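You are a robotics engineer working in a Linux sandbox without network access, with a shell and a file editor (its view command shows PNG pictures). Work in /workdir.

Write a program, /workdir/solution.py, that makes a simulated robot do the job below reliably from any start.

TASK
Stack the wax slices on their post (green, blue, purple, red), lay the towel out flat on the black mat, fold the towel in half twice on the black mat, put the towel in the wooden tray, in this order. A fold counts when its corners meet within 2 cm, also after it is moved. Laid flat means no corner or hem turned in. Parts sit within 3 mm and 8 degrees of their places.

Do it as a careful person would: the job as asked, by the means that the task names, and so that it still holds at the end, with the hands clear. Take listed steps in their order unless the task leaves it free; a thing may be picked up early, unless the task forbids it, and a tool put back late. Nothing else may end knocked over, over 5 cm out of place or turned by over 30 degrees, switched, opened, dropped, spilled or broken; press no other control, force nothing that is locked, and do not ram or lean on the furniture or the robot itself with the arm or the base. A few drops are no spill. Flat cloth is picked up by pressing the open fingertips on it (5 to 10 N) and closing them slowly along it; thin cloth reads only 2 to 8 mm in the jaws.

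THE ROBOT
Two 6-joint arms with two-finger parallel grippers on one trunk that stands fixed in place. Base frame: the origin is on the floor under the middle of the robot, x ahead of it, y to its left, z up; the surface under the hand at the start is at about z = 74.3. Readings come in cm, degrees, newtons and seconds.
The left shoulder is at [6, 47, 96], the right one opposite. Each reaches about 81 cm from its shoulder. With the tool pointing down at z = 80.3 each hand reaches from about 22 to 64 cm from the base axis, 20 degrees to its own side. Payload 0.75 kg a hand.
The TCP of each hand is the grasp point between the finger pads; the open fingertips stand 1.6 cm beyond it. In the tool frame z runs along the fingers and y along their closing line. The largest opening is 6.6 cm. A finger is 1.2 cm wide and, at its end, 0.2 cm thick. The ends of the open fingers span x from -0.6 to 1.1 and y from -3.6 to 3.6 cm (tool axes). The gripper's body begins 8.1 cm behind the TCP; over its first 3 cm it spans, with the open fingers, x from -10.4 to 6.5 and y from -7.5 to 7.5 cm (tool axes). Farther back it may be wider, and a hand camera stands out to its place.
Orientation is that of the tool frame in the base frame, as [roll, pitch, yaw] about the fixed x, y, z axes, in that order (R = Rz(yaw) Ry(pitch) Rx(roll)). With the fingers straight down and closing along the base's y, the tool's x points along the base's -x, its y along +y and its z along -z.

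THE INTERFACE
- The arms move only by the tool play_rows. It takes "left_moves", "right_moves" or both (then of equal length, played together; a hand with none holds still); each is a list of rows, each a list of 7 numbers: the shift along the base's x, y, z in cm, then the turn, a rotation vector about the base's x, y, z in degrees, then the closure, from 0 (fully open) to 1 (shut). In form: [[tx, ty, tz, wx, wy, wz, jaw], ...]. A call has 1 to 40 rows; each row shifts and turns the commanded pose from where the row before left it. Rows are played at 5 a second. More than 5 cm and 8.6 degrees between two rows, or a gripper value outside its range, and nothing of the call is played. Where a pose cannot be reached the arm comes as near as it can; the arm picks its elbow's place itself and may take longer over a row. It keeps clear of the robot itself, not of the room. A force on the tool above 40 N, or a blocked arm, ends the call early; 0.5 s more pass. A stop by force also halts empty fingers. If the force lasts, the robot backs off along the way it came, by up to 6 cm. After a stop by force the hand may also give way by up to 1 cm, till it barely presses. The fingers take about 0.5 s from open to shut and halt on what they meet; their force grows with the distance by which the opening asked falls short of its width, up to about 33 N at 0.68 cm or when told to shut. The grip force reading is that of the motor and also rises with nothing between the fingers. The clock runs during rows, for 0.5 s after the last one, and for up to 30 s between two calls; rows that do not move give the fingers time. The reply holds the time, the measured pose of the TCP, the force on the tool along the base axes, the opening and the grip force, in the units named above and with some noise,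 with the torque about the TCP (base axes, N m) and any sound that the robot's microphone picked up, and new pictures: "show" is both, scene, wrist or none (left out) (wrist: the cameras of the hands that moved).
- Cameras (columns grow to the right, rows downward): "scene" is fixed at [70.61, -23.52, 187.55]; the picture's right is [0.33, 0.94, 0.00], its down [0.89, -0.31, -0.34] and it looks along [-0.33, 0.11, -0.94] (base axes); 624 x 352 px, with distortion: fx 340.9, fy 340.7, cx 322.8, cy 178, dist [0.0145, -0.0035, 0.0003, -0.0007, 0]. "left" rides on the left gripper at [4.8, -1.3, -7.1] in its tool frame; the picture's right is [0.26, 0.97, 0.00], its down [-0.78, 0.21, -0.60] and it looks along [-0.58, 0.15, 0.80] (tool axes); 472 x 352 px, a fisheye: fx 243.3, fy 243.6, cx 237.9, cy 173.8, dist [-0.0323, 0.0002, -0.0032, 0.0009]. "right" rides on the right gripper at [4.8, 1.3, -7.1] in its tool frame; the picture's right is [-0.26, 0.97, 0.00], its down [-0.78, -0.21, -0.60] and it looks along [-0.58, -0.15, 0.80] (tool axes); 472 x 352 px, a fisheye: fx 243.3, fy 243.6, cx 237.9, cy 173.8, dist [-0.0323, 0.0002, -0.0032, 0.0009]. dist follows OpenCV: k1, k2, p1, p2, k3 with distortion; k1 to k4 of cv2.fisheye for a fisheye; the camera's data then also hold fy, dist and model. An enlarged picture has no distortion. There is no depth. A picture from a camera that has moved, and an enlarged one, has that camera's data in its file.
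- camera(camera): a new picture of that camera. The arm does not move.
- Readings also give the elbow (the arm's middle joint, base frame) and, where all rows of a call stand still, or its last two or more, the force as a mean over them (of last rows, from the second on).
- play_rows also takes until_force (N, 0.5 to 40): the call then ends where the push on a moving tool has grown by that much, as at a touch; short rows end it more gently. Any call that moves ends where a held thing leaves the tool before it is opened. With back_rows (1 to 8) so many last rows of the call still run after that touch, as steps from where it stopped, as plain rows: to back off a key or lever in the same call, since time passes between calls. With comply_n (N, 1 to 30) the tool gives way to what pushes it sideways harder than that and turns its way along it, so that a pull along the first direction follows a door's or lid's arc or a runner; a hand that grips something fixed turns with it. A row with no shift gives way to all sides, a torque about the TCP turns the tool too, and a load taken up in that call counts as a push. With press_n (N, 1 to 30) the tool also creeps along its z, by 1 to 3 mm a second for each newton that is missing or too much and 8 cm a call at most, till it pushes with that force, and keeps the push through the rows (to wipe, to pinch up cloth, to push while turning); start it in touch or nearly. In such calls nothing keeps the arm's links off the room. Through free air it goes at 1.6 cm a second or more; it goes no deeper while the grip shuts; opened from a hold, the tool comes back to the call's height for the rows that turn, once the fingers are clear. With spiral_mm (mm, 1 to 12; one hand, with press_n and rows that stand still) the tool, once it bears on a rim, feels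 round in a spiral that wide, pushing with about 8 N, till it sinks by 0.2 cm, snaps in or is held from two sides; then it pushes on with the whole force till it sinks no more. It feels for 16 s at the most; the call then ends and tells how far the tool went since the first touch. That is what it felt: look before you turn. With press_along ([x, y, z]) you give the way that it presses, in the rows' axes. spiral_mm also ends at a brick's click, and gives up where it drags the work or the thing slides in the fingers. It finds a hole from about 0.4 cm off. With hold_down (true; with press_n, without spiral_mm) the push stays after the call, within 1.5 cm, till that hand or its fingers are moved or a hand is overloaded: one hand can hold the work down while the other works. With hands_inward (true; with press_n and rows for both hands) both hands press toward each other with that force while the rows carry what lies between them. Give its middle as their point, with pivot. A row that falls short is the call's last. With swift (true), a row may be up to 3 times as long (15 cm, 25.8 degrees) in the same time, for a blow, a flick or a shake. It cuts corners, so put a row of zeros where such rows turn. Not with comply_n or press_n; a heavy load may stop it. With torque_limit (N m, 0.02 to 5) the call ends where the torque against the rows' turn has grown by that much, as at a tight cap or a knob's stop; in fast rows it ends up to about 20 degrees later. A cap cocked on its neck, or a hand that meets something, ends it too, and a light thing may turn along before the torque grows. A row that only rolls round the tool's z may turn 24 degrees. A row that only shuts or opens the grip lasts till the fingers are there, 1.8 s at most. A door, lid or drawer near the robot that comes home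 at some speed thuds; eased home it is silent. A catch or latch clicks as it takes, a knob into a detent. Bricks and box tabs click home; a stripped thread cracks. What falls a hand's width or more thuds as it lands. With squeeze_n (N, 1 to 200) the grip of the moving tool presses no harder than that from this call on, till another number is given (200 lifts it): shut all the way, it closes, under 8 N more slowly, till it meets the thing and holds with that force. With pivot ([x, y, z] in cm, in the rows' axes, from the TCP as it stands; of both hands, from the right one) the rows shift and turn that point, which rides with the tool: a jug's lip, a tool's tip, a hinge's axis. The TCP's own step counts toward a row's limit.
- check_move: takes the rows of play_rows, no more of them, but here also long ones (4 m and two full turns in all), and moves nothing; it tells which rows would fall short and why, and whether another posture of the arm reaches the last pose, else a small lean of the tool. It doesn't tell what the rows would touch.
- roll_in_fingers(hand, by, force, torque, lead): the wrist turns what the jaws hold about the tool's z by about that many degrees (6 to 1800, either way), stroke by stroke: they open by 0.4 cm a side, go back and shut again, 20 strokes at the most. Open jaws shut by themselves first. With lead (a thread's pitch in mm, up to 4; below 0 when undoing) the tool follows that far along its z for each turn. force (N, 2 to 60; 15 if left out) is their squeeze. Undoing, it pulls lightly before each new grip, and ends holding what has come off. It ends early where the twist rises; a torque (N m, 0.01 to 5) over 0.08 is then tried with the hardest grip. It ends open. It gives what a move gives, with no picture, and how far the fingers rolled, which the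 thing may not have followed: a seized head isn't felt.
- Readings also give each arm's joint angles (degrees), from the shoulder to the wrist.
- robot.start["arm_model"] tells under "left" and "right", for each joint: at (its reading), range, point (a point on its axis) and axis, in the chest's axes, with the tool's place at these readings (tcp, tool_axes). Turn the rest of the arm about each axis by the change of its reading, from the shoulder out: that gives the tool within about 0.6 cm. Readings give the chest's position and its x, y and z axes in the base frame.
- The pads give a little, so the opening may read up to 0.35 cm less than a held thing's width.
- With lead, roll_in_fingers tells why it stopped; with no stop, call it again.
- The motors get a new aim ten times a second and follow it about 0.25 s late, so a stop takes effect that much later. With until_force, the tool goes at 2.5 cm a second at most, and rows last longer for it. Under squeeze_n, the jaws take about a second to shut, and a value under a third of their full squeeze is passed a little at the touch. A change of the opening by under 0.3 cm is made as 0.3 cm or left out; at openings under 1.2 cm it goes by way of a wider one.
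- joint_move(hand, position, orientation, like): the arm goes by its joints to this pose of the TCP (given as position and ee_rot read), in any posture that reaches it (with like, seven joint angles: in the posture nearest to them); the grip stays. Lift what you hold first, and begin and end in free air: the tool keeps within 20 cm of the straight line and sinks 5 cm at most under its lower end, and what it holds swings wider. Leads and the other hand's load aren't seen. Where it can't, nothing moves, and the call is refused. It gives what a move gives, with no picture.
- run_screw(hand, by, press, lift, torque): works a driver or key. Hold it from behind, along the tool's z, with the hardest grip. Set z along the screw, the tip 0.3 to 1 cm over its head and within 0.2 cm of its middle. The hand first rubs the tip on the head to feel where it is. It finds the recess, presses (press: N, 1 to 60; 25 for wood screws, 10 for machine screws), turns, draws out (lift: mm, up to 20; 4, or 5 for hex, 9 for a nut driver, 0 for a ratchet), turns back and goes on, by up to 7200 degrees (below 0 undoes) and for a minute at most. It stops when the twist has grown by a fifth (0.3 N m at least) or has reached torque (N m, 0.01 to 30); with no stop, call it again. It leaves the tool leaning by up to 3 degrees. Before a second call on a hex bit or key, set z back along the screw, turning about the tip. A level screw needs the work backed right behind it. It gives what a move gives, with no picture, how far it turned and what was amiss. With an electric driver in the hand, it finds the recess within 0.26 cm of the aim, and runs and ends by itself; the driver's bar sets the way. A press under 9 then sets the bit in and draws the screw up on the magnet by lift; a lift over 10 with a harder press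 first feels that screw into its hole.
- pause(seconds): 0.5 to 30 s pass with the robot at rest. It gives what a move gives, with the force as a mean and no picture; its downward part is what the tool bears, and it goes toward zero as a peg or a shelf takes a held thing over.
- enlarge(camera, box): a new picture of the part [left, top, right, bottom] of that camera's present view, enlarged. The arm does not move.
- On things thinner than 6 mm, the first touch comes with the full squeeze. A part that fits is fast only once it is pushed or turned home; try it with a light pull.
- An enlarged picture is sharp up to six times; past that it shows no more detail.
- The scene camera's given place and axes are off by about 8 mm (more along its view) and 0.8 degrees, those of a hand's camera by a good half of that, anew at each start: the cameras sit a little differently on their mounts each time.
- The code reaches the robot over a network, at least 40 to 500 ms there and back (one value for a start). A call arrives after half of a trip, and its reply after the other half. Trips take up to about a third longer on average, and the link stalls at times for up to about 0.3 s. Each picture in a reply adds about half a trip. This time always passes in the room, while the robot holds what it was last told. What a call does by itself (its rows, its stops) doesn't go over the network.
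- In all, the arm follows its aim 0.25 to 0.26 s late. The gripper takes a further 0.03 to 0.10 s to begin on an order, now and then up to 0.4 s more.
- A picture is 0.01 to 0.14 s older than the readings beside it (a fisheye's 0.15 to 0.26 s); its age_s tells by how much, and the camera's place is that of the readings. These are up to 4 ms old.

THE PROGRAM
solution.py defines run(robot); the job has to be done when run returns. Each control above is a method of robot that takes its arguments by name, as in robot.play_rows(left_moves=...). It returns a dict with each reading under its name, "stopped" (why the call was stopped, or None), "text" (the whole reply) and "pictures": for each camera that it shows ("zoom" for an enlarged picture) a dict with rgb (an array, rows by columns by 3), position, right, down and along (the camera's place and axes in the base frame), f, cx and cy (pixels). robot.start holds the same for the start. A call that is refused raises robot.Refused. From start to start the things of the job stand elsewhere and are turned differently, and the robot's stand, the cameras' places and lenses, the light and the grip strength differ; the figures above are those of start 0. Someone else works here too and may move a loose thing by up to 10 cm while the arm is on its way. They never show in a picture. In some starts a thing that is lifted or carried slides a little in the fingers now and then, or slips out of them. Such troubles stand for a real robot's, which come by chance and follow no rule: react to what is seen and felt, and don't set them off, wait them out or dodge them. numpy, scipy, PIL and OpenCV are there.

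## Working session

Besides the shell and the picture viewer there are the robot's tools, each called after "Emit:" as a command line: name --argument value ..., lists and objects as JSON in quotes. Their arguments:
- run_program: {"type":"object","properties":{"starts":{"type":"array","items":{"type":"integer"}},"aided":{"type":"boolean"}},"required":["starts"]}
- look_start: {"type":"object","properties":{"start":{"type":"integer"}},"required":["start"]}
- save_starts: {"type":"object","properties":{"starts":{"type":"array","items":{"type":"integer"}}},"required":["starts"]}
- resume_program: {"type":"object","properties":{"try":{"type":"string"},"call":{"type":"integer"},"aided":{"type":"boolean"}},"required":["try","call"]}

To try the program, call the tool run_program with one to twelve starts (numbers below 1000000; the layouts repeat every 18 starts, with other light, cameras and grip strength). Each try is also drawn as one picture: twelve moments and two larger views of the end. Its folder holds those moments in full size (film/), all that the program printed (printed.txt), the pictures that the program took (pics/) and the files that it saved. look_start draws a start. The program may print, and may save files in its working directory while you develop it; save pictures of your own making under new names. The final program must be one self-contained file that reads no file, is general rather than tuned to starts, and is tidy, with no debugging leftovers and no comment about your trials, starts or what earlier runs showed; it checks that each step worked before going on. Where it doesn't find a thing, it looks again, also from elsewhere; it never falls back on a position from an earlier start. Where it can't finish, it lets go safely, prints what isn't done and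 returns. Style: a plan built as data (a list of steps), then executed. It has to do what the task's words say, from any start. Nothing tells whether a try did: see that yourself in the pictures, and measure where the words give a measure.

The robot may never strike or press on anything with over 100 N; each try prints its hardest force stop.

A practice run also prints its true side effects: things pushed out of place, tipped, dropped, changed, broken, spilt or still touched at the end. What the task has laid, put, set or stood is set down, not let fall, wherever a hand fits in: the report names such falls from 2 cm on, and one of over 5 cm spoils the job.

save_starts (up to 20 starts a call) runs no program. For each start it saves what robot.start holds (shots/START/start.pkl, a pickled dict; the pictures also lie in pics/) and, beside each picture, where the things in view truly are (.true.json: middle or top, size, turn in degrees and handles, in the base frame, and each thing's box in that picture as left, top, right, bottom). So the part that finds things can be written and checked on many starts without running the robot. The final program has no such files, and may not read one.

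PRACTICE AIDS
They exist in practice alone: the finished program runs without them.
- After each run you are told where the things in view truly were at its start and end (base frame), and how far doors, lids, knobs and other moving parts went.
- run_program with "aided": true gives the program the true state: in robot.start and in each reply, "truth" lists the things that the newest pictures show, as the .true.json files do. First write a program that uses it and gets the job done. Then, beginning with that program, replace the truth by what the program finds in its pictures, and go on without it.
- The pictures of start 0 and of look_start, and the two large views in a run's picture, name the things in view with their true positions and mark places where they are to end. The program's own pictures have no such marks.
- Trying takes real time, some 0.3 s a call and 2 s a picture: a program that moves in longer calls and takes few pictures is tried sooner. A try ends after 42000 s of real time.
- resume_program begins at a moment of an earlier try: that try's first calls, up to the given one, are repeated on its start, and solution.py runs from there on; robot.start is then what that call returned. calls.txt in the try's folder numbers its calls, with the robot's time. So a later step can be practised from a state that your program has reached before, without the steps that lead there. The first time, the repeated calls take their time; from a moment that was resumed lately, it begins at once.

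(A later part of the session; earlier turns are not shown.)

Emit:
run_program --starts '[132,133,134,135,136,137,138,139,140,141,142,143]'

```text
start 132: the program ran to its end; ended at 435 s after 286 calls; force stops 0; side effects: none; picture: runs/029_start132/film.png
truly, at the start (base frame, cm): stepped ring post middle [34.8, 27.1, 78.7], turned -86.0 degrees; wax ring slice middle [38.7, 43.4, 74.6], turned 118.0 degrees; wax ring slice middle [30.4, 45.9, 74.6], turned -50.0 degrees; wax ring slice middle [38.3, 37.3, 74.6], turned 42.0 degrees; wax ring slice middle [26.5, 22.1, 74.6], turned 29.0 degrees; towel middle [54.8, 32.9, 76.0], its own corners [[47.0, 42.4, 78.3], [47.1, 25.6, 79.6], [64.0, 23.7, 78.2], [63.8, 42.7, 74.7]], 38% lying open; black mat top [48.5, -5.0, 74.3], turned -90.0 degrees; wooden tray top [46.3, -43.2, 74.5], turned -86.0 degrees; washing tub middle [55.0, 32.9, 76.5], turned -88.0 degrees
truly, at the end (base frame, cm): stepped ring post middle [34.8, 27.0, 78.7], turned -87.0 degrees; wax ring slice middle [34.8, 27.0, 76.1], turned 97.0 degrees; wax ring slice middle [34.8, 27.1, 77.9], turned -83.0 degrees; wax ring slice middle [34.8, 27.0, 79.7], turned 8.0 degrees; wax ring slice middle [34.8, 27.1, 81.5], turned 45.0 degrees; towel middle [44.3, -44.1, 75.7], its own corners [[36.9, -36.7, 74.8], [37.1, -36.3, 75.3], [35.9, -36.8, 75.8], [36.2, -37.4, 76.4]], 28% lying open; black mat top [48.5, -5.0, 74.3], turned -90.0 degrees; wooden tray top [46.3, -43.5, 74.5], turned -86.0 degrees; wooden tray middle [46.3, -43.5, 75.2], turned -86.0 degrees; red tape gun middle [44.9, 78.5, 76.9], turned 10.0 degrees
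Done: find the black mat
Done: find the tray, the post and the towel
Done: stack the green slice
Done: stack the blue slice
Done: stack the purple slice
Done: stack the red slice
Done: lay the towel out flat
The corners at the left hand are 0.8 cm apart (1 hidden).
The corners at the right hand are 1.5 cm apart (0 hidden).
Done: fold the towel once
The corners at the left hand are 1.2 cm apart (1 hidden).
Done: fold the towel again
The corners at the right hand are 0.8 cm apart (2 hidden).
Done: put the towel in the tray
All steps are done.

start 133: the program ran to its end; ended at 1546 s after 954 calls; force stops 1, the hardest at 40 N; side effects: none; picture: runs/029_start133/film.png
truly, at the start (base frame, cm): stepped ring post middle [28.7, 19.0, 78.7], turned -78.0 degrees; wax ring slice middle [34.4, 41.5, 74.6], turned 149.0 degrees; wax ring slice middle [37.3, 30.6, 74.6], turned -170.0 degrees; wax ring slice middle [31.5, 33.7, 74.6], turned -9.0 degrees; wax ring slice middle [39.8, 22.0, 74.6], turned -68.0 degrees; towel middle [56.2, 27.8, 76.0], its own corners [[50.4, 38.6, 78.3], [47.3, 22.1, 79.6], [63.6, 17.0, 78.2], [66.9, 35.7, 74.7]], 38% lying open; black mat top [48.5, -10.0, 74.3], turned -90.0 degrees; wooden tray top [53.3, -49.6, 74.5], turned -71.0 degrees; washing tub middle [56.4, 27.8, 76.5], turned -99.0 degrees
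truly, at the end (base frame, cm): stepped ring post middle [28.9, 18.8, 78.7], turned -79.0 degrees; wax ring slice middle [28.9, 18.8, 76.1], turned 113.0 degrees; wax ring slice middle [28.9, 18.8, 77.9], turned 170.0 degrees; wax ring slice middle [28.9, 18.8, 79.7], turned -36.0 degrees; wax ring slice middle [28.9, 18.8, 81.5], turned -112.0 degrees; towel middle [51.9, -51.2, 75.8], its own corners [[43.3, -45.6, 74.8], [42.8, -46.0, 75.4], [42.6, -44.5, 75.5], [43.0, -45.7, 77.0]], 28% lying open; black mat top [48.5, -10.0, 74.3], turned -90.0 degrees; wooden tray top [53.6, -50.6, 74.5], turned -71.0 degrees; red tape gun middle [44.9, 73.5, 76.9], turned 10.0 degrees; wooden tray middle [53.6, -50.6, 75.2], turned -71.0 degrees
Done: find the black mat
Done: find the tray, the post and the towel
Done: stack the green slice
Done: stack the blue slice
Done: stack the purple slice
Done: stack the red slice
Done: lay the towel out flat
The corners at the left hand are 0.7 cm apart (0 hidden).
The corners at the right hand are 1.4 cm apart (0 hidden).
Done: fold the towel once
The corners at the left hand are 1.3 cm apart (0 hidden).
Done: fold the towel again
The corners at the right hand are 2.2 cm apart (0 hidden).
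Not yet: put the towel in the tray
Done: lay the towel out flat
The corners at the left hand are 0.7 cm apart (0 hidden).
The corners at the right hand are 1.4 cm apart (0 hidden).
Done: fold the towel once
Not yet: fold the towel again
The corners at the left hand are 0.6 cm apart (0 hidden).
The corners at the right hand are 0.9 cm apart (0 hidden).
Not yet: fold the towel again
The corners at the left hand are 1.4 cm apart (0 hidden).
The corners at the right hand are 0.7 cm apart (0 hidden).
Not yet: fold the towel again
Done: lay the towel out flat
The corners at the left hand are 0.6 cm apart (0 hidden).
The corners at the right hand are 2.0 cm apart (0 hidden).
Not yet: fold the towel once
Done: lay the towel out flat
The corners at the left hand are 0.0 cm apart (1 hidden).
The corners at the right hand are 2.0 cm apart (0 hidden).
Not yet: fold the towel once
Done: lay the towel out flat
The corners at the left hand are 1.6 cm apart (0 hidden).
The corners at the right hand are 2.2 cm apart (0 hidden).
Not yet: fold the towel once
Done: lay the towel out flat
The corners at the left hand are 0.7 cm apart (1 hidden).
The corners at the right hand are 1.5 cm apart (0 hidden).
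Done: fold the towel once
The corners at the left hand are 1.4 cm apart (1 hidden).
Done: fold the towel again
The corners at the right hand are 1.5 cm apart (1 hidden).
Done: put the towel in the tray
All steps are done.

start 134: the program ran to its end; ended at 650 s after 389 calls; force stops 0; side effects: none; picture: runs/029_start134/film.png
truly, at the start (base frame, cm): stepped ring post middle [34.1, 28.8, 78.7], turned -85.0 degrees; wax ring slice middle [28.9, 42.5, 74.6], turned 179.0 degrees; wax ring slice middle [38.4, 51.4, 74.6], turned 84.0 degrees; wax ring slice middle [34.7, 40.7, 74.6], turned -142.0 degrees; wax ring slice middle [30.6, 50.2, 74.6], turned 107.0 degrees; towel middle [54.2, 36.4, 76.0], its own corners [[45.7, 45.3, 78.3], [47.1, 28.6, 79.6], [64.2, 28.0, 78.2], [62.4, 46.9, 74.7]], 38% lying open; black mat top [48.5, 0.0, 74.3], turned -90.0 degrees; wooden tray top [43.8, -38.3, 74.5], turned -90.0 degrees; washing tub middle [54.4, 36.4, 76.5], turned -83.0 degrees
truly, at the end (base frame, cm): stepped ring post middle [36.8, 34.6, 78.7], turned -84.0 degrees; wax ring slice middle [36.8, 34.6, 76.1], turned 142.0 degrees; wax ring slice middle [36.9, 34.6, 77.9], turned 84.0 degrees; wax ring slice middle [36.8, 34.6, 79.7], turned 85.0 degrees; wax ring slice middle [36.8, 34.6, 81.5], turned 82.0 degrees; towel middle [42.1, -39.2, 75.8], its own corners [[35.0, -31.0, 75.3], [35.5, -30.9, 74.8], [34.3, -32.0, 76.4], [35.4, -30.6, 76.1]], 29% lying open; black mat top [48.5, 0.0, 74.3], turned -90.0 degrees; wooden tray top [43.9, -38.9, 74.5], turned -90.0 degrees; wooden tray middle [43.9, -38.9, 75.2], turned -90.0 degrees; red tape gun middle [44.9, 83.5, 76.9], turned 10.0 degrees; washing tub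 middle [54.4, 36.4, 76.5], turned -83.0 degrees
Done: find the black mat
Done: find the tray, the post and the towel
Done: stack the green slice
Done: stack the blue slice
Done: stack the purple slice
Not yet: stack the red slice
Done: stack the red slice
Done: lay the towel out flat
The corners at the left hand are 0.9 cm apart (0 hidden).
The corners at the right hand are 1.4 cm apart (0 hidden).
Done: fold the towel once
The corners at the left hand are 1.5 cm apart (0 hidden).
Done: fold the towel again
The corners at the right hand are 1.7 cm apart (0 hidden).
Done: put the towel in the tray
All steps are done.

start 135: the program ran to its end; ended at 8470 s after 4112 calls; force stops 1, the hardest at 40 N; side effects: none; picture: runs/029_start135/film.png
truly, at the start (base frame, cm): stepped ring post middle [30.8, 18.9, 78.7], turned -132.0 degrees; wax ring slice middle [38.1, 30.1, 74.6], turned -156.0 degrees; wax ring slice middle [30.9, 28.8, 74.6], turned 58.0 degrees; wax ring slice middle [34.5, 39.4, 74.6], turned 14.0 degrees; wax ring slice middle [27.7, 34.8, 74.6], turned 117.0 degrees; towel middle [55.3, 30.0, 76.0], its own corners [[49.2, 40.8, 78.3], [46.4, 24.2, 79.6], [62.8, 19.4, 78.2], [65.8, 38.1, 74.7]], 38% lying open; black mat top [48.5, -10.0, 74.3], turned -90.0 degrees; wooden tray top [46.7, -50.5, 74.5], turned -104.0 degrees; washing tub middle [55.5, 30.0, 76.5], turned -98.0 degrees; red tape gun middle [44.9, 73.5, 76.9], turned 10.0 degrees
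truly, at the end (base frame, cm): stepped ring post middle [31.0, 18.5, 78.7], turned -132.0 degrees; wax ring slice middle [31.0, 18.5, 76.1], turned 178.0 degrees; wax ring slice middle [31.0, 18.5, 77.9], turned 42.0 degrees; wax ring slice middle [31.0, 18.5, 79.7], turned -24.0 degrees; wax ring slice middle [31.0, 18.5, 81.5], turned 79.0 degrees; towel middle [52.6, -12.6, 75.7], its own corners [[60.2, 2.6, 76.4], [50.1, -6.7, 75.6], [47.2, -32.5, 74.6], [46.6, -19.6, 74.6]], 38% lying open; black mat top [48.5, -10.0, 74.3], turned -90.0 degrees; wooden tray top [47.4, -51.1, 74.5], turned -105.0 degrees; red tape gun middle [44.9, 73.5, 76.9], turned 10.0 degrees; wooden tray middle [47.4, -51.1, 75.2], turned -105.0 degrees
truly, parts that move: white carton right wall turns from 90 (shut) to 0 (open) degrees: 2 at the start, 2 to 2 on the way, 2 at the end
Done: find the black mat
Done: find the tray, the post and the towel
Done: stack the green slice
Done: stack the blue slice
Done: stack the purple slice
Not yet: stack the red slice
Done: stack the red slice
Done: lay the towel out flat
The corners at the left hand are 2.5 cm apart (0 hidden).
The corners at the right hand are 1.8 cm apart (0 hidden).
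Not yet: fold the towel once
Done: lay the towel out flat
The corners at the left hand are 1.0 cm apart (0 hidden).
The corners at the right hand are 2.2 cm apart (0 hidden).
Not yet: fold the towel once
Not yet: lay the towel out flat
Not yet: lay the towel out flat
Not yet: lay the towel out flat
Not yet: lay the towel out flat
Not yet: lay the towel out flat
Done: lay the towel out flat
Not yet: fold the towel once
Not yet: lay the towel out flat
Not yet: lay the towel out flat
Not yet: lay the towel out flat
Not yet: lay the towel out flat
Not yet: lay the towel out flat
Done: lay the towel out flat
The corners at the left hand are 1.7 cm apart (0 hidden).
The corners at the right hand are 3.3 cm apart (0 hidden).
Not yet: fold the towel once
Done: lay the towel out flat
The corners at the left hand are 1.3 cm apart (0 hidden).
The corners at the right hand are 1.7 cm apart (0 hidden).
Done: fold the towel once
Not yet: fold the towel again
The corners at the left hand are 1.9 cm apart (0 hidden).
The corners at the right hand are 0.4 cm apart (0 hidden).
Not yet: fold the towel again
The corners at the left hand are 2.1 cm apart (0 hidden).
The corners at the right hand are 0.8 cm apart (0 hidden).
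Not yet: lay the towel out flat
Not yet: lay the towel out flat
Not yet: lay the towel out flat
Not yet: lay the towel out flat
Not yet: lay the towel out flat
Not yet: lay the towel out flat
Not yet: lay the towel out flat
Not done: lay the towel out flat, fold the towel once, fold the towel again, put the towel in the tray

start 136: the program ran to its end; ended at 1334 s after 804 calls; force stops 0; side effects: none; picture: runs/029_start136/film.png
truly, at the start (base frame, cm): stepped ring post middle [29.3, 25.4, 78.7], turned -85.0 degrees; wax ring slice middle [38.6, 33.2, 74.6], turned 136.0 degrees; wax ring slice middle [34.9, 17.5, 74.6], turned -54.0 degrees; wax ring slice middle [29.0, 41.6, 74.6], turned 6.0 degrees; wax ring slice middle [29.2, 33.3, 74.6], turned -96.0 degrees; towel middle [55.5, 30.4, 76.0], its own corners [[51.7, 42.1, 78.3], [45.6, 26.5, 79.6], [60.7, 18.5, 78.2], [67.4, 36.2, 74.7]], 38% lying open; black mat top [48.5, -10.0, 74.3], turned -90.0 degrees; wooden tray top [40.3, -49.1, 74.5], turned -82.0 degrees; washing tub middle [55.6, 30.3, 76.5], turned -109.0 degrees
truly, at the end (base frame, cm): stepped ring post middle [29.3, 25.4, 78.7], turned -85.0 degrees; wax ring slice middle [29.3, 25.4, 76.1], turned 121.0 degrees; wax ring slice middle [29.3, 25.4, 77.9], turned -53.0 degrees; wax ring slice middle [29.3, 25.4, 79.7], turned -25.0 degrees; wax ring slice middle [29.2, 25.4, 81.5], turned 127.0 degrees; towel middle [42.6, -48.9, 75.8], its own corners [[34.3, -42.4, 75.3], [34.3, -42.4, 74.8], [34.6, -41.8, 76.8], [34.5, -41.5, 75.9]], 27% lying open; black mat top [48.5, -10.0, 74.3], turned -90.0 degrees; wooden tray top [40.4, -49.3, 74.5], turned -83.0 degrees; wooden tray middle [40.4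, -49.3, 75.2], turned -83.0 degrees; red tape gun middle [44.9, 73.5, 76.9], turned 10.0 degrees
truly, parts that move: white carton right bottom flap turns from 90 (shut) to 0 (open) degrees: -0 at the start, -0 to -0 on the way, -0 at the end
Done: find the black mat
Done: find the tray, the post and the towel
Done: stack the green slice
Done: stack the blue slice
Done: stack the purple slice
Done: stack the red slice
Done: lay the towel out flat
The corners at the left hand are 2.7 cm apart (0 hidden).
The corners at the right hand are 1.5 cm apart (0 hidden).
Not yet: fold the towel once
Done: lay the towel out flat
The corners at the left hand are 1.1 cm apart (0 hidden).
The corners at the right hand are 1.1 cm apart (0 hidden).
Done: fold the towel once
The corners at the left hand are 1.8 cm apart (1 hidden).
Not yet: fold the towel again
Done: lay the towel out flat
The corners at the left hand are 0.8 cm apart (0 hidden).
The corners at the right hand are 1.5 cm apart (0 hidden).
Done: fold the towel once
The corners at the left hand are 1.8 cm apart (1 hidden).
Not yet: fold the towel again
Done: lay the towel out flat
The corners at the left hand are 0.0 cm apart (1 hidden).
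The corners at the right hand are 1.7 cm apart (0 hidden).
Done: fold the towel once
The corners at the left hand are 1.3 cm apart (1 hidden).
Done: fold the towel again
The corners at the right hand are 0.9 cm apart (1 hidden).
Done: put the towel in the tray
All steps are done.

start 137: the program ran to its end; ended at 526 s after 331 calls; force stops 0; side effects: none; picture: runs/029_start137/film.png
truly, at the start (base frame, cm): stepped ring post middle [45.0, 28.4, 78.7], turned -83.0 degrees; wax ring slice middle [49.3, 47.6, 74.6], turned 131.0 degrees; wax ring slice middle [41.1, 38.4, 74.6], turned 164.0 degrees; wax ring slice middle [38.9, 48.8, 74.6], turned 139.0 degrees; wax ring slice middle [46.8, 40.9, 74.6], turned -125.0 degrees; towel middle [67.8, 37.3, 76.0], its own corners [[59.1, 45.9, 78.3], [60.8, 29.3, 79.6], [77.9, 29.1, 78.2], [75.7, 47.9, 74.7]], 38% lying open; black mat top [58.5, 0.0, 74.3], turned -90.0 degrees; wooden tray top [56.5, -41.0, 74.5], turned -77.0 degrees
truly, at the end (base frame, cm): stepped ring post middle [44.9, 28.5, 78.7], turned -83.0 degrees; wax ring slice middle [44.9, 28.5, 76.1], turned 106.0 degrees; wax ring slice middle [44.9, 28.5, 77.9], turned 139.0 degrees; wax ring slice middle [44.9, 28.5, 79.7], turned 109.0 degrees; wax ring slice middle [44.8, 28.5, 81.5], turned -142.0 degrees; towel middle [55.1, -42.1, 75.8], its own corners [[45.8, -37.0, 75.3], [46.4, -36.2, 74.8], [46.2, -36.7, 76.7], [46.4, -35.4, 75.7]], 27% lying open; black mat top [58.5, 0.0, 74.3], turned -90.0 degrees; wooden tray top [56.7, -41.4, 74.5], turned -77.0 degrees; wooden tray middle [56.7, -41.4, 75.2], turned -77.0 degrees
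Done: find the black mat
Done: find the tray, the post and the towel
Done: stack the green slice
Done: stack the blue slice
Done: stack the purple slice
Done: stack the red slice
Done: lay the towel out flat
The corners at the left hand are 1.2 cm apart (0 hidden).
The corners at the right hand are 1.3 cm apart (0 hidden).
Done: fold the towel once
The corners at the left hand are 1.7 cm apart (0 hidden).
Done: fold the towel again
The corners at the right hand are 1.7 cm apart (0 hidden).
Done: put the towel in the tray
All steps are done.

start 138: the program ran to its end; ended at 212 s after 142 calls; force stops 0; side effects: none; picture: runs/029_start138/film.png
truly, at the start (base frame, cm): stepped ring post middle [36.3, 28.0, 78.7], turned -175.0 degrees; wax ring slice middle [27.2, 33.0, 74.6], turned -53.0 degrees; wax ring slice middle [35.0, 47.9, 74.6], turned 92.0 degrees; wax ring slice middle [39.7, 42.5, 74.6], turned 22.0 degrees; wax ring slice middle [32.7, 37.5, 74.6], turned -105.0 degrees; towel middle [57.5, 39.6, 76.0], its own corners [[49.4, 48.9, 78.3], [50.0, 32.2, 79.6], [66.9, 30.7, 78.2], [66.2, 49.6, 74.7]], 37% lying open; black mat top [48.5, 0.0, 74.3], turned -90.0 degrees; wooden tray top [49.8, -36.2, 74.5], turned -94.0 degrees; washing tub middle [57.7, 39.6, 76.5], turned -86.0 degrees
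truly, at the end (base frame, cm): stepped ring post middle [36.0, 28.3, 78.7], turned -176.0 degrees; wax ring slice middle [36.0, 28.3, 76.1], turned 73.0 degrees; wax ring slice middle [36.1, 28.3, 77.9], turned 58.0 degrees; wax ring slice middle [36.5, 28.0, 83.1], turned -33.0 degrees; wax ring slice middle [32.7, 37.5, 74.6], turned -105.0 degrees; towel middle [57.5, 39.6, 76.0], its own corners [[49.4, 48.9, 78.3], [50.0, 32.2, 79.6], [66.9, 30.7, 78.2], [66.2, 49.6, 74.7]], 37% lying open; black mat top [48.5, 0.0, 74.3], turned -90.0 degrees; wooden tray top [49.8, -36.2, 74.5], turned -94.0 degrees; wooden tray middle [49.8, -36.2, 75.2], turned -94.0 degrees; red tape gun middle [44.9, 83.5, 76.9], turned 10.0 degrees; washing tub middle [57.7, 39.6, 76.5], turned -86.0 degrees
Done: find the black mat
Done: find the tray, the post and the towel
Not yet: stack the green slice
Done: stack the green slice
Done: stack the blue slice
Not yet: stack the purple slice
Not yet: stack the purple slice
Not yet: stack the purple slice
Not yet: stack the purple slice
Not yet: stack the purple slice
Not yet: stack the purple slice
Not done: stack the purple slice, stack the red slice, lay the towel out flat, fold the towel once, fold the towel again, put the towel in the tray

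start 139: the program ran to its end; ended at 1268 s after 802 calls; force stops 0; side effects: none; picture: runs/029_start139/film.png
truly, at the start (base frame, cm): stepped ring post middle [32.4, 34.6, 78.7], turned -72.0 degrees; wax ring slice middle [27.8, 25.7, 74.6], turned 138.0 degrees; wax ring slice middle [40.7, 46.0, 74.6], turned 146.0 degrees; wax ring slice middle [41.9, 52.5, 74.6], turned -12.0 degrees; wax ring slice middle [26.1, 51.6, 74.6], turned -177.0 degrees; towel middle [60.7, 38.4, 76.0], its own corners [[57.9, 50.4, 78.3], [50.5, 35.3, 79.6], [64.9, 26.1, 78.2], [73.0, 43.2, 74.7]], 38% lying open; black mat top [48.5, 0.0, 74.3], turned -90.0 degrees; wooden tray top [42.2, -40.5, 74.5], turned -115.0 degrees; washing tub middle [60.8, 38.3, 76.5], turned -114.0 degrees
truly, at the end (base frame, cm): stepped ring post middle [32.5, 34.6, 78.7], turned -72.0 degrees; wax ring slice middle [32.5, 34.6, 76.1], turned 157.0 degrees; wax ring slice middle [32.5, 34.6, 77.9], turned 122.0 degrees; wax ring slice middle [32.5, 34.5, 79.7], turned -41.0 degrees; wax ring slice middle [32.5, 34.5, 81.5], turned 143.0 degrees; towel middle [39.0, -39.3, 75.8], its own corners [[35.4, -29.5, 74.8], [34.5, -29.2, 75.3], [35.0, -29.1, 76.2], [34.9, -30.6, 76.9]], 27% lying open; black mat top [48.5, 0.0, 74.3], turned -90.0 degrees; wooden tray top [42.1, -40.8, 74.5], turned -115.0 degrees; wooden tray middle [42.1, -40.8, 75.2], turned -115.0 degrees; red tape gun middle [44.9, 83.5, 76.9], turned 10.0 degrees
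Done: find the black mat
Done: find the tray, the post and the towel
Done: stack the green slice
Done: stack the blue slice
Done: stack the purple slice
Done: stack the red slice
Done: lay the towel out flat
The corners at the left hand are 0.0 cm apart (1 hidden).
The corners at the right hand are 1.5 cm apart (0 hidden).
Done: fold the towel once
The corners at the left hand are 3.6 cm apart (0 hidden).
Not yet: fold the towel again
Done: lay the towel out flat
The corners at the left hand are 0.9 cm apart (0 hidden).
The corners at the right hand are 1.6 cm apart (0 hidden).
Done: fold the towel once
The corners at the left hand are 2.7 cm apart (1 hidden).
Not yet: fold the towel again
Done: lay the towel out flat
The corners at the left hand are 2.7 cm apart (0 hidden).
The corners at the right hand are 1.8 cm apart (0 hidden).
Not yet: fold the towel once
Done: lay the towel out flat
The corners at the left hand are 0.9 cm apart (1 hidden).
The corners at the right hand are 1.6 cm apart (0 hidden).
Done: fold the towel once
The corners at the left hand are 1.6 cm apart (0 hidden).
Done: fold the towel again
The corners at the right hand are 1.6 cm apart (1 hidden).
Done: put the towel in the tray
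All steps are done.

start 140: the program ran to its end; ended at 1193 s after 644 calls; force stops 0; side effects: none; picture: runs/029_start140/film.png
truly, at the start (base frame, cm): stepped ring post middle [30.1, 27.6, 78.7], turned -84.0 degrees; wax ring slice middle [36.7, 51.0, 74.6], turned 111.0 degrees; wax ring slice middle [32.5, 42.2, 74.6], turned -163.0 degrees; wax ring slice middle [28.0, 36.2, 74.6], turned -120.0 degrees; wax ring slice middle [40.9, 40.5, 74.6], turned 52.0 degrees; towel middle [61.8, 37.5, 76.0], its own corners [[52.5, 45.5, 78.3], [55.4, 29.0, 79.6], [72.5, 30.1, 78.2], [69.0, 48.7, 74.7]], 38% lying open; black mat top [48.5, 0.0, 74.3], turned -90.0 degrees; wooden tray top [39.5, -39.7, 74.5], turned -97.0 degrees; washing tub middle [62.0, 37.5, 76.5], turned -78.0 degrees
truly, at the end (base frame, cm): stepped ring post middle [30.2, 27.6, 78.7], turned -84.0 degrees; wax ring slice middle [30.2, 27.6, 76.1], turned 65.0 degrees; wax ring slice middle [30.2, 27.7, 77.9], turned 168.0 degrees; wax ring slice middle [30.2, 27.7, 79.7], turned 105.0 degrees; wax ring slice middle [30.2, 27.6, 81.5], turned 25.0 degrees; towel middle [37.2, -40.1, 75.9], its own corners [[30.3, -32.0, 77.2], [31.0, -31.1, 76.1], [30.2, -31.8, 74.9], [31.9, -31.7, 74.8]], 26% lying open; black mat top [48.5, 0.0, 74.3], turned -90.0 degrees; wooden tray top [39.5, -39.7, 74.5], turned -97.0 degrees; wooden tray middle [39.5, -39.7, 75.2], turned -97.0 degrees; red tape gun middle [44.9, 83.5, 76.9], turned 10.0 degrees
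Done: find the black mat
Done: find the tray, the post and the towel
Done: stack the green slice
Done: stack the blue slice
Done: stack the purple slice
Done: stack the red slice
Done: lay the towel out flat
The corners at the left hand are 0.3 cm apart (0 hidden).
The corners at the right hand are 1.5 cm apart (0 hidden).
Done: fold the towel once
The corners at the left hand are 1.9 cm apart (1 hidden).
Not yet: fold the towel again
Done: lay the towel out flat
The corners at the left hand are 0.4 cm apart (0 hidden).
The corners at the right hand are 1.6 cm apart (0 hidden).
Done: fold the towel once
The corners at the left hand are 1.8 cm apart (1 hidden).
Not yet: fold the towel again
Done: lay the towel out flat
The corners at the left hand are 0.3 cm apart (0 hidden).
The corners at the right hand are 1.4 cm apart (0 hidden).
Done: fold the towel once
The corners at the left hand are 0.8 cm apart (0 hidden).
Done: fold the towel again
The corners at the right hand are 1.2 cm apart (1 hidden).
Done: put the towel in the tray
All steps are done.

start 141: the program ran to its end; ended at 424 s after 307 calls; force stops 0; side effects: none; picture: runs/029_start141/film.png
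truly, at the start (base frame, cm): stepped ring post middle [35.1, 34.9, 78.7], turned -65.0 degrees; wax ring slice middle [43.6, 48.1, 74.6], turned 179.0 degrees; wax ring slice middle [26.7, 52.5, 74.6], turned 118.0 degrees; wax ring slice middle [36.7, 44.1, 74.6], turned -74.0 degrees; wax ring slice middle [33.7, 52.2, 74.6], turned 143.0 degrees; towel middle [59.0, 37.6, 76.0], its own corners [[52.7, 48.1, 78.3], [50.3, 31.5, 79.6], [66.8, 27.1, 78.2], [69.3, 45.9, 74.7]], 37% lying open; black mat top [48.5, 0.0, 74.3], turned -90.0 degrees; wooden tray top [49.9, -40.8, 74.5], turned -81.0 degrees; washing tub middle [59.2, 37.5, 76.5], turned -96.0 degrees
truly, at the end (base frame, cm): stepped ring post middle [35.1, 34.9, 78.7], turned -65.0 degrees; wax ring slice middle [35.2, 34.9, 76.1], turned 154.0 degrees; wax ring slice middle [35.2, 34.9, 77.9], turned 82.0 degrees; wax ring slice middle [35.2, 34.9, 79.7], turned -94.0 degrees; wax ring slice middle [35.2, 34.9, 81.5], turned 112.0 degrees; towel middle [47.5, -41.4, 75.7], its own corners [[39.5, -34.2, 74.8], [39.4, -34.6, 75.3], [39.9, -33.2, 75.8], [39.4, -34.5, 77.1]], 27% lying open; black mat top [48.5, 0.0, 74.3], turned -90.0 degrees; wooden tray top [50.0, -41.1, 74.5], turned -80.0 degrees; wooden tray middle [50.0, -41.1, 75.2], turned -80.0 degrees; red tape gun middle [44.9, 83.5, 76.9], turned 10.0 degrees
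Done: find the black mat
Done: find the tray, the post and the towel
Done: stack the green slice
Done: stack the blue slice
Done: stack the purple slice
Done: stack the red slice
Done: lay the towel out flat
The corners at the left hand are 0.8 cm apart (0 hidden).
The corners at the right hand are 1.1 cm apart (0 hidden).
Done: fold the towel once
The corners at the left hand are 1.3 cm apart (0 hidden).
Done: fold the towel again
The corners at the right hand are 1.4 cm apart (1 hidden).
Done: put the towel in the tray
All steps are done.

start 142: the program ran to its end; ended at 6511 s after 3053 calls; force stops 0; side effects: none; picture: runs/029_start142/film.png
truly, at the start (base frame, cm): stepped ring post middle [35.2, 14.2, 78.7], turned -106.0 degrees; wax ring slice middle [30.7, 31.7, 74.6], turned 166.0 degrees; wax ring slice middle [37.5, 30.2, 74.6], turned -95.0 degrees; wax ring slice middle [36.8, 23.6, 74.6], turned 153.0 degrees; wax ring slice middle [29.4, 23.0, 74.6], turned -16.0 degrees; towel middle [62.5, 21.3, 76.0], its own corners [[54.7, 30.8, 78.3], [54.8, 14.1, 79.6], [71.7, 12.2, 78.2], [71.5, 31.1, 74.7]], 38% lying open; black mat top [48.5, -15.0, 74.3], turned -90.0 degrees; wooden tray top [41.0, -54.2, 74.5], turned -84.0 degrees; washing tub middle [62.7, 21.3, 76.5], turned -88.0 degrees
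truly, at the end (base frame, cm): stepped ring post middle [35.2, 14.1, 78.7], turned -106.0 degrees; wax ring slice middle [35.2, 14.1, 76.1], turned 148.0 degrees; wax ring slice middle [35.2, 14.1, 77.9], turned -118.0 degrees; wax ring slice middle [35.2, 14.1, 79.7], turned 118.0 degrees; wax ring slice middle [35.2, 14.1, 81.5], turned -64.0 degrees; towel middle [42.3, -54.8, 75.7], its own corners [[34.8, -47.7, 77.1], [34.8, -46.8, 75.9], [35.0, -46.7, 75.3], [34.8, -47.1, 74.8]], 27% lying open; black mat top [48.5, -15.0, 74.3], turned -90.0 degrees; wooden tray top [41.3, -55.2, 74.5], turned -84.0 degrees; wooden tray middle [41.3, -55.2, 75.2], turned -84.0 degrees; red tape gun middle [44.9, 68.5, 76.9], turned 10.0 degrees; white carton right bottom flap middle [35.3, 91.6, 74.4], turned to -0.0 degrees (shut 90.0, open 0.0); white carton back bottom flap middle [34.9, 94.6, 75.1], turned to 0.0 degrees (shut 90.0, open 0.0)
truly, parts that move: white carton right bottom flap turns from 90 (shut) to 0 (open) degrees: -0 at the start, -0 to -0 on the way, -0 at the end; white carton back bottom flap turns from 90 (shut) to 0 (open) degrees: 0 at the start, 0 to 0 on the way, 0 at the end; white carton right wall turns from 90 (shut) to 0 (open) degrees: 2 at the start, 2 to 2 on the way, 2 at the end; white carton back wall turns from 90 (shut) to 0 (open) degrees: 178 at the start, 178 to 178 on the way, 178 at the end
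re 1.9 cm apart (0 hidden).
The corners at the right hand are 1.6 cm apart (0 hidden).
Not yet: lay the towel out flat
Done: lay the towel out flat
The corners at the left hand are 0.3 cm apart (0 hidden).
The corners at the right hand are 1.3 cm apart (0 hidden).
Done: fold the towel once
Not yet: fold the towel again
Done: lay the towel out flat
The corners at the left hand are 0.6 cm apart (1 hidden).
The corners at the right hand are 1.2 cm apart (0 hidden).
Done: fold the towel once
The corners at the left hand are 1.7 cm apart (1 hidden).
Done: fold the towel again
The corners at the right hand are 2.0 cm apart (0 hidden).
Not yet: put the towel in the tray
Done: lay the towel out flat
The corners at the left hand are 1.5 cm apart (0 hidden).
The corners at the right hand are 1.1 cm apart (0 hidden).
Done: fold the towel once
Not yet: fold the towel again
The corners at the left hand are 1.3 cm apart (0 hidden).
The corners at the right hand are 0.3 cm apart (0 hidden).
Not yet: fold the towel again
The corners at the left hand are 2.2 cm apart (0 hidden).
The corners at the right hand are 1.6 cm apart (0 hidden).
Done: lay the towel out flat
The corners at the left hand are 3.1 cm apart (0 hidden).
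The corners at the right hand are 1.5 cm apart (0 hidden).
Not yet: fold the towel once
Done: lay the towel out flat
Not yet: fold the towel once
Not yet: lay the towel out flat
Done: lay the towel out flat
The corners at the left hand are 1.4 cm apart (0 hidden).
The corners at the right hand are 1.4 cm apart (0 hidden).
Done: fold the towel once
Not yet: fold the towel again
The corners at the left hand are 1.4 cm apart (0 hidden).
The corners at the right hand are 1.1 cm apart (0 hidden).
Not yet: fold the towel again
The corners at the left hand are 1.4 cm apart (0 hidden).
The corners at the right hand are 0.8 cm apart (0 hidden).
The corners at the left hand are 1.7 cm apart (2 hidden).
Not yet: fold the towel again
Done: lay the towel out flat
The corners at the left hand are 0.9 cm apart (0 hidden).
The corners at the right hand are 2.1 cm apart (0 hidden).
Not yet: fold the towel once
Done: lay the towel out flat
The corners at the left hand are 0.5 cm apart (0 hidden).
The corners at the right hand are 1.3 cm apart (0 hidden).
Done: fold the towel once
The corners at the left hand are 1.3 cm apart (1 hidden).
Done: fold the towel again
The corners at the right hand are 1.1 cm apart (0 hidden).
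Done: put the towel in the tray
All steps are done.

start 143: the program ran to its end; ended at 865 s after 472 calls; force stops 0; side effects: none; picture: runs/029_start143/film.png
truly, at the start (base frame, cm): stepped ring post middle [32.5, 19.4, 78.7], turned -95.0 degrees; wax ring slice middle [38.5, 30.2, 74.6], turned -107.0 degrees; wax ring slice middle [29.6, 42.2, 74.6], turned -106.0 degrees; wax ring slice middle [32.3, 26.9, 74.6], turned -93.0 degrees; wax ring slice middle [31.4, 33.5, 74.6], turned 43.0 degrees; towel middle [60.5, 28.3, 76.0], its own corners [[52.1, 37.2, 78.3], [53.3, 20.5, 79.6], [70.3, 19.7, 78.2], [68.8, 38.6, 74.7]], 38% lying open; black mat top [48.5, -10.0, 74.3], turned -90.0 degrees; wooden tray top [46.2, -49.3, 74.5], turned -79.0 degrees; washing tub middle [60.7, 28.3, 76.5], turned -84.0 degrees; red tape gun middle [44.9, 73.5, 76.9], turned 10.0 degrees
truly, at the end (base frame, cm): stepped ring post middle [33.0, 19.3, 78.7], turned -95.0 degrees; wax ring slice middle [33.0, 19.2, 76.1], turned -124.0 degrees; wax ring slice middle [33.0, 19.3, 77.9], turned -144.0 degrees; wax ring slice middle [33.0, 19.3, 79.7], turned 120.0 degrees; wax ring slice middle [33.0, 19.3, 81.5], turned 26.0 degrees; towel middle [48.2, -49.2, 75.8], its own corners [[39.3, -42.5, 76.4], [40.2, -43.3, 76.7], [39.2, -42.8, 74.9], [39.6, -42.8, 75.5]], 27% lying open; black mat top [48.5, -10.0, 74.3], turned -90.0 degrees; wooden tray top [46.2, -49.5, 74.5], turned -79.0 degrees; wooden tray middle [46.2, -49.5, 75.2], turned -79.0 degrees; red tape gun middle [44.9, 73.5, 76.9], turned 10.0 degrees
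truly, parts that move: white carton right bottom flap turns from 90 (shut) to 0 (open) degrees: -0 at the start, -0 to -0 on the way, -0 at the end; white carton right wall turns from 90 (shut) to 0 (open) degrees: 2 at the start, 2 to 2 on the way, 2 at the end
Done: find the black mat
Done: find the tray, the post and the towel
Done: stack the green slice
Done: stack the blue slice
Done: stack the purple slice
Done: stack the red slice
Done: lay the towel out flat
The corners at the left hand are 1.8 cm apart (1 hidden).
The corners at the right hand are 1.7 cm apart (0 hidden).
Done: fold the towel once
The corners at the left hand are 2.1 cm apart (1 hidden).
Not yet: fold the towel again
Done: lay the towel out flat
The corners at the left hand are 0.3 cm apart (0 hidden).
The corners at the right hand are 1.8 cm apart (0 hidden).
Done: fold the towel once
The corners at the left hand are 1.4 cm apart (1 hidden).
Done: fold the towel again
The corners at the right hand are 1.5 cm apart (1 hidden).
Done: put the towel in the tray
All steps are done.
```

```bash
cd /workdir; cat src/e_slices.py; sed -n 60,150p runs/029_start138/calls.txt | tr '\n' ';'
```

```text
# ---------------------------------------------------------------- seeing the slices and their post

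SLICE_RADIUS, SLICE_HEIGHT = 1.45, 1.2
FOOT_RADIUS, FOOT_RIM, POST_HEIGHT = 3.8, 1.3, 9.5
WAX_SQUEEZE = 18
SEAT_TOLERANCE = 1.1        # a slice that is stuck sits a whole step too high

# hue and its spread in degrees, radius of the bore, and height over the table of the step that it rests on
Slice = namedtuple("Slice", "colour hue spread bore seat")
SLICES = (Slice("green", 137, 30, 1.10, 1.5), Slice("blue", 222, 24, 0.98, 3.3),
          Slice("purple", 277, 26, 0.86, 5.1), Slice("red", 0, 14, 0.74, 6.9))


def colour_of(view, wax):
    """The saturation, where a picture has a slice's hue, and its brightness."""
    rgb = cv2.GaussianBlur(np.float32(view.rgb), (0, 0), 0.8)
    grey = rgb[(np.ptp(rgb, axis=-1) < 0.2 * rgb.max(-1)) & (rgb.max(-1) < 250)].sum(0) + 1
    hue, saturation, value = cv2.split(cv2.cvtColor(rgb * (grey.mean() / grey), cv2.COLOR_RGB2HSV))
    return np.maximum(saturation - 6 / (value + 1), 0) * (np.abs(wrap(hue - wax.hue)) < wax.spread), value


def find_slice(view, wax, area, level=TABLE_TOP):
    """The middle of the underside of a slice that lies at a level within a rectangle, or None."""
    best, place = 1.6, None
    borders, _ = cv2.findContours(np.uint8(colour_of(view, wax)[0] > 0.16), cv2.RETR_EXTERNAL, cv2.CHAIN_APPROX_NONE)
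    for border in (border for border in borders if len(border) > 12):
        rim = np.float32(view.on_level(border[:, 0], level + 0.7 * SLICE_HEIGHT)[:, :2])
        centre, radius = cv2.minEnclosingCircle(rim)
        roundness = cv2.contourArea(cv2.convexHull(rim)) / max(radius, SLICE_RADIUS) ** 2
        if radius < 1.7 * SLICE_RADIUS and roundness > best and area.outside(centre) < 0:
            best, place = roundness, at_height(centre, level)
    return place


def find_post(view, area):
    """Where a dark disc of the size of the post's foot stands on the bright table within a rectangle, or None."""
    cell = 0.2
    top = TopView(view, area.corners.min(0) - 5, area.corners.max(0) + 5, TABLE_TOP + FOOT_RIM, cell)
    shade = np.log(np.float32(top.rgb.max(-1)) + 10)
    x, y = np.meshgrid(*[np.arange(-25, 26) * cell] * 2)
    away, sector = np.hypot(x, y) - FOOT_RADIUS, np.degrees(np.arctan2(y, x)) % 360 // 30
    contrasts = []
    for i in range(12):
        outer, inner = ((sector == i) & (np.abs(away - offset) < 0.3) for offset in (0.5, -0.4))
        kernel = np.float32(outer / outer.sum() - inner / inner.sum())
        contrasts.append(np.clip(cv2.filter2D(shade, -1, kernel), 0, 0.3))
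    score = np.mean(contrasts, 0) * top.seen * (area.outside(top.xy) < 0)
    return at_height(top.xy.reshape(-1, 2)[score.argmax()], TABLE_TOP) if score.max() > 0.15 else None


def fit_circles(view, image, rough, edges, reach, step):
    """The middle of level circles at which an image changes by `step` or more, given roughly, or None.

    Each edge is a radius with the sign of the change outward.
    """
    spokes = np.array([at_height(heading(angle), 0) for _ in edges for angle in range(0, 360, 4)])
    radii, signs = np.repeat(edges, len(spokes) // len(edges), 0).T

    def rise(middles, offsets, width):
        outer, inner = (sample(image, view.project(middles + spokes * (radii + offsets + side)[..., None]))
                        for side in (width, -width))
        return signs * (outer - inner) * (np.minimum(outer, inner) > 0)

    grid = rough + np.array([[[x, y, 0]] for x, y in itertools.product(np.linspace(-reach, reach, 21), repeat=2)])
    middle = grid[np.clip(rise(grid, 0, 0.12 * reach), 0, 4 * step).sum(1).argmax(), 0]
    for band in (0.25 * reach, 0.15 * reach, 0.08):
        offsets = np.arange(-band, band, 0.005)[:, None]
        rises = rise(middle, offsets, 0.04)
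        good = rises.max(0) > step
        pixels = view.project(middle + spokes * (radii[:, None] + offsets[rises.argmax(0)]))[good]

        def misfit(x):
            return np.r_[np.linalg.norm(view.on_level(pixels, x[2]) - x, axis=1) - radii[good], 0.03 * (x - rough)]

        middle = least_squares(misfit, middle, loss="cauchy", f_scale=band / 5).x
    return middle if np.sum(np.abs(misfit(middle)) < 0.04) > 0.3 * len(spokes) else None


def fit_slice(view, wax, rough):
    """The middle of a slice's underside, given roughly, from the edges of its upper face, or None."""
    saturation, value = colour_of(view, wax)
    face = fit_circles(view, 1 + np.sqrt(saturation * value), rough + SLICE_HEIGHT * UP,
                       [(SLICE_RADIUS - 0.01, -1), (wax.bore, 1)], 1.1, 0.8)
    return None if face is None else face - SLICE_HEIGHT * UP


def fit_post(view, rough):
    """The middle of the post's underside, given roughly, from the rim of its foot, or None."""
    shade = np.log(cv2.GaussianBlur(brightness(view.rgb), (0, 0), 0.8) + 10)
    rim = fit_circles(view, shade, rough + FOOT_RIM * UP, [(FOOT_RADIUS, 1)], 2.0, 0.12)
    return None if rim is None else rim - FOOT_RIM * UP


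def height_on_post(view, wax, post):
    """How high on the post a slice's colour begins, on the side that faces the camera, or None."""
    heights = np.arange(0.3, POST_HEIGHT + SLICE_HEIGHT, 0.1)
    wall = post + SLICE_RADIUS * unit(at_height(view.position - post, 0)) + np.outer(heights, UP)
    coloured = ndimage.binary_opening(sample(colour_of(view, wax)[0], view.project([wall]))[0] > 0.25, np.ones(8))
    return heights[coloured][0] if coloured.any() else None


# ---------------------------------------------------------------- stacking the slices

def side_of_mat(rig):
    """The left half of the mat and the table beside it."""
    return Rectangle(rig.mat.middle + [-7, 32], (38, 64), 0)


def side_views(rig):
    """Pictures of the table beside the mat: from above, then from the hand at several places."""
    area, arm = side_of_mat(rig), rig.left
    park(rig)
    yield rig.look(at=area.border(TABLE_TOP))
    for spot in ((-6, 6), (-6, 20), (-6, -12), (8, 14), (8, -8)):
        pose = arm.viewing(at_height(area.point(spot), TABLE_TOP), 32).but(opening=arm.aim.opening)
        rig.go(arm, pose, pose, pose)
        yield rig.look(arm)


def note_post(rig, place):
    rig.post = at_height(place, TABLE_TOP)
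    rig.obstacles["post"] = np.vstack([circle_round(rig.post + FOOT_RIM * UP, FOOT_RADIUS),
                                       rig.post + np.outer(np.linspace(2, POST_HEIGHT, 5), UP)])


def look_for_post(rig):
    for view in side_views(rig):
        place = find_post(view, side_of_mat(rig))
        if place is not None:
            return note_post(rig, place)
    raise Failure("the post is not to be seen")


def look_for_slice(rig, wax):
    """Where a slice is, and the rims of those that come after it."""
    area = side_of_mat(rig)
    for view in side_views(rig):
        places = {other: find_slice(view, other, area) for other in SLICES[SLICES.index(wax):]}
        place = places.pop(wax)
        if place is not None:
            return place, [circle_round(other + UP, SLICE_RADIUS) for other in places.values() if other is not None]
    raise Failure(f"the {wax.colour} slice is not to be seen")


def take_slice(rig, wax, place, neighbours):
    """Grips a slice, following it with the hand's camera on the way down; tells whether the hand holds it."""
    arm = rig.left
    pose = rig.easiest(arm, (Pose(place + TOUCH * UP, tool_axes(arm.outward(place) + swing), 5.2)
                             for swing in sorted(range(-135, 136, 15), key=abs)), rig.tub_rim, *neighbours)
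    hover(rig, {arm: pose}, max(TABLE_TOP + POST_HEIGHT - place[2], 4))
    seen = find_slice(rig.look(arm), wax, Rectangle(place, (5, 5), 0), place[2])
    for height in (2.4, 1.0, 0):
        if seen is None:
            break
        place = at_height(seen, place[2])
        rig.go(arm, *[pose.but(place=place + (TOUCH + height) * UP)] * 2, step=2.5)
        arm.take_up_lag()
        seen = fit_slice(rig.look(arm, at=box_round(place + UP / 2, 3.2)), wax, place)
        print("PRE", wax.colour, height, seen, arm.pose.place)
    if seen is None:
        return False
    rig.go(arm, *[arm.aim.but(opening=0)] * 2, squeeze_n=WAX_SQUEEZE)
    return holds_slice(arm)


def holds_slice(arm):
    return arm.command.opening == 0 and arm.reading.opening > 0.8 * SLICE_HEIGHT


def upright_at(arm, place, opening=0.0):
    return Pose(place, tool_axes(arm.outward(place)), opening)


def line_up(rig, wax):
    """Steers the held slice over the post's tip by sight.

    Returns where the fingertips would be with the slice's underside at the post's, or None.
    """
    arm = rig.left
    over = upright_at(arm, rig.post + (POST_HEIGHT + 4) * UP)
    rig.go(arm, arm.aim.but(place=at_height(arm.aim.place, over.place[2])), over, over, over, step=3)
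    for _ in range(6):
        held = arm.pose.place - TOUCH * UP
        view = rig.look(arm, at=box_round(held + UP / 2, 2.0) + box_round(rig.post + UP, FOOT_RADIUS + 0.8))
        under, post = fit_slice(view, wax, held), fit_post(view, rig.post)
        print("SEE", wax.colour, under, post, None if under is None or post is None else under - post)
        if under is None or post is None or not holds_slice(arm):
            break
        note_post(rig, post)
        base = arm.pose.place + post - under
        if length((under - post)[:2]) < 0.25 and under[2] - post[2] < POST_HEIGHT + 2.2:
            return base
        arm.take_up_lag()
        rig.go(arm, *[upright_at(arm, base + (POST_HEIGHT + 1.1) * UP)] * 2, step=1.5)
    return None


def slide_down(rig, wax, base):
    """Lowers the held slice along the post, and rocks it off the shoulders that catch it."""
    arm = rig.left

    def height():
        return arm.pose.place[2] - base[2]

    for _ in range(10):
        if height() < wax.seat + 0.7 or not holds_slice(arm):
            break
        goal = max(height() - 2.2, wax.seat - 0.2)
        arm.take_up_lag()
        rig.go(arm, *[upright_at(arm, base + goal * UP)] * 2, step=0.5, until_force=9)
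        print("DOWN", wax.colour, round(goal, 1), arm.pose.place - base)
        if height() > goal + 1.0:
            arm.take_up_lag()
            rocking = [arm.aim.but(shift=at_height(0.45 * heading(angle), 0)) for angle in (0, 180, 0, 90, 270, 90)]
            rig.go(arm, *rocking, arm.aim, step=0.3, press_n=3)


def release_slice(rig):
    arm = rig.left
    arm.take_up_lag()
    free = arm.aim.but(opening=4.6, shift=0.3 * UP)
    rig.go(arm, arm.aim.but(shift=0.2 * UP), free, free, free,
           free.but(place=at_height(free.place, TABLE_TOP + POST_HEIGHT + 3.5)), step=3)


def put_slice_aside(rig):
    """Sets a slice that is still held down on the mat."""
    arm = rig.left
    if holds_slice(arm):
        spot = arm.reaching(at_height(rig.mat.middle + [-15, 16], MAT_TOP + TOUCH), 0)
        high = TABLE_TOP + POST_HEIGHT + 4
        hover_poses = [pose.but(place=at_height(pose.place, high)) for pose in (arm.aim, spot)]
        rig.go(arm, *hover_poses, spot.but(shift=2 * UP), spot, spot, step=2.5)
        release_slice(rig)


def seat_of(rig, wax):
    """How high a slice sits on the post, or None if it is not there."""
    arm = rig.left
    for swing, lean in ((0, 12), (40, 6), (-40, 18)):
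        facing = arm.outward(rig.post) + swing
        place = at_height(rig.post[:2] - lean / 5 * heading(facing), TABLE_TOP + POST_HEIGHT + 3.5)
        rig.go(arm, *[Pose(place, tool_axes(facing, lean), FULL_OPENING)] * 3)
        view = rig.look(arm, at=box_round(rig.post, FOOT_RADIUS + 0.6, POST_HEIGHT))
        post = fit_post(view, rig.post)
        if post is not None:
            note_post(rig, post)
            print("SEAT", wax.colour, post, height_on_post(view, wax, post))
            return height_on_post(view, wax, post)
        look_for_post(rig)
    raise Failure("the post is not to be made out")


def stack(rig, wax):
    """Takes a slice to its step from the table, or from where it is stuck on the post."""
    arm, height = rig.left, seat_of(rig, wax)
    if height is None:
        if not take_slice(rig, wax, *look_for_slice(rig, wax)):
            return False
        base = line_up(rig, wax)
        if base is None and holds_slice(arm):
            look_for_post(rig)
            base = line_up(rig, wax)
        if base is None:
            return False
    elif height > wax.seat + SEAT_TOLERANCE:
        base = rig.post + TOUCH * UP
        grip = upright_at(arm, base + height * UP, 5.2)
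        hover(rig, {arm: grip}, POST_HEIGHT + 1 - height)
        rig.go(arm, grip, grip, *[grip.but(opening=0)] * 2, step=1.5, squeeze_n=WAX_SQUEEZE)
    else:
        return True
    slide_down(rig, wax, base)
    release_slice(rig)
    return True


def is_stacked(rig, wax):
    height = seat_of(rig, wax)
    return height is not None and height <= wax.seat + SEAT_TOLERANCE
60 90.5 s play_rows;61 90.7 s enlarge;62 92.1 s play_rows;63 92.3 s enlarge;64 95.2 s play_rows;65 95.4 s enlarge;66 98.0 s play_rows;67 98.1 s camera;68 100.0 s play_rows;69 100.1 s enlarge;70 101.4 s play_rows;71 101.6 s enlarge;72 102.8 s play_rows;73 103.0 s enlarge;74 105.1 s play_rows;75 108.6 s play_rows;76 108.8 s enlarge;77 110.3 s play_rows;78 110.4 s enlarge;79 111.7 s play_rows;80 111.9 s enlarge;81 114.0 s play_rows;82 115.9 s play_rows;83 117.8 s play_rows;84 119.9 s play_rows;85 121.4 s play_rows;86 121.5 s enlarge;87 123.0 s play_rows;88 123.2 s enlarge;89 126.0 s play_rows;90 126.2 s enlarge;91 128.9 s play_rows;92 129.1 s camera;93 130.7 s play_rows;94 130.8 s enlarge;95 132.1 s play_rows;96 132.3 s enlarge;97 133.5 s play_rows;98 133.7 s enlarge;99 136.3 s play_rows;100 139.4 s play_rows;101 139.5 s enlarge;102 141.0 s play_rows;103 141.2 s enlarge;104 143.3 s play_rows;105 145.0 s play_rows;106 149.5 s play_rows;107 151.4 s play_rows;108 153.1 s play_rows;109 155.2 s play_rows;110 156.7 s play_rows;111 156.9 s enlarge;112 158.3 s play_rows;113 158.5 s enlarge;114 161.4 s play_rows;115 161.5 s enlarge;116 165.9 s play_rows;117 166.1 s camera;118 168.5 s play_rows;119 168.7 s enlarge;120 171.5 s play_rows;121 171.7 s enlarge;122 176.0 s play_rows;123 176.2 s camera;124 178.6 s play_rows;125 178.8 s enlarge;126 181.6 s play_rows;127 181.8 s enlarge;128 186.1 s play_rows;129 186.3 s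 camera;130 188.7 s play_rows;131 188.9 s enlarge;132 191.8 s play_rows;133 192.0 s enlarge;134 197.1 s play_rows;135 197.2 s camera;136 200.4 s play_rows;137 200.6 s enlarge;138 203.5 s play_rows;139 203.7 s enlarge;140 208.0 s play_rows;141 208.2 s camera;142 212.2 s play_rows;
```

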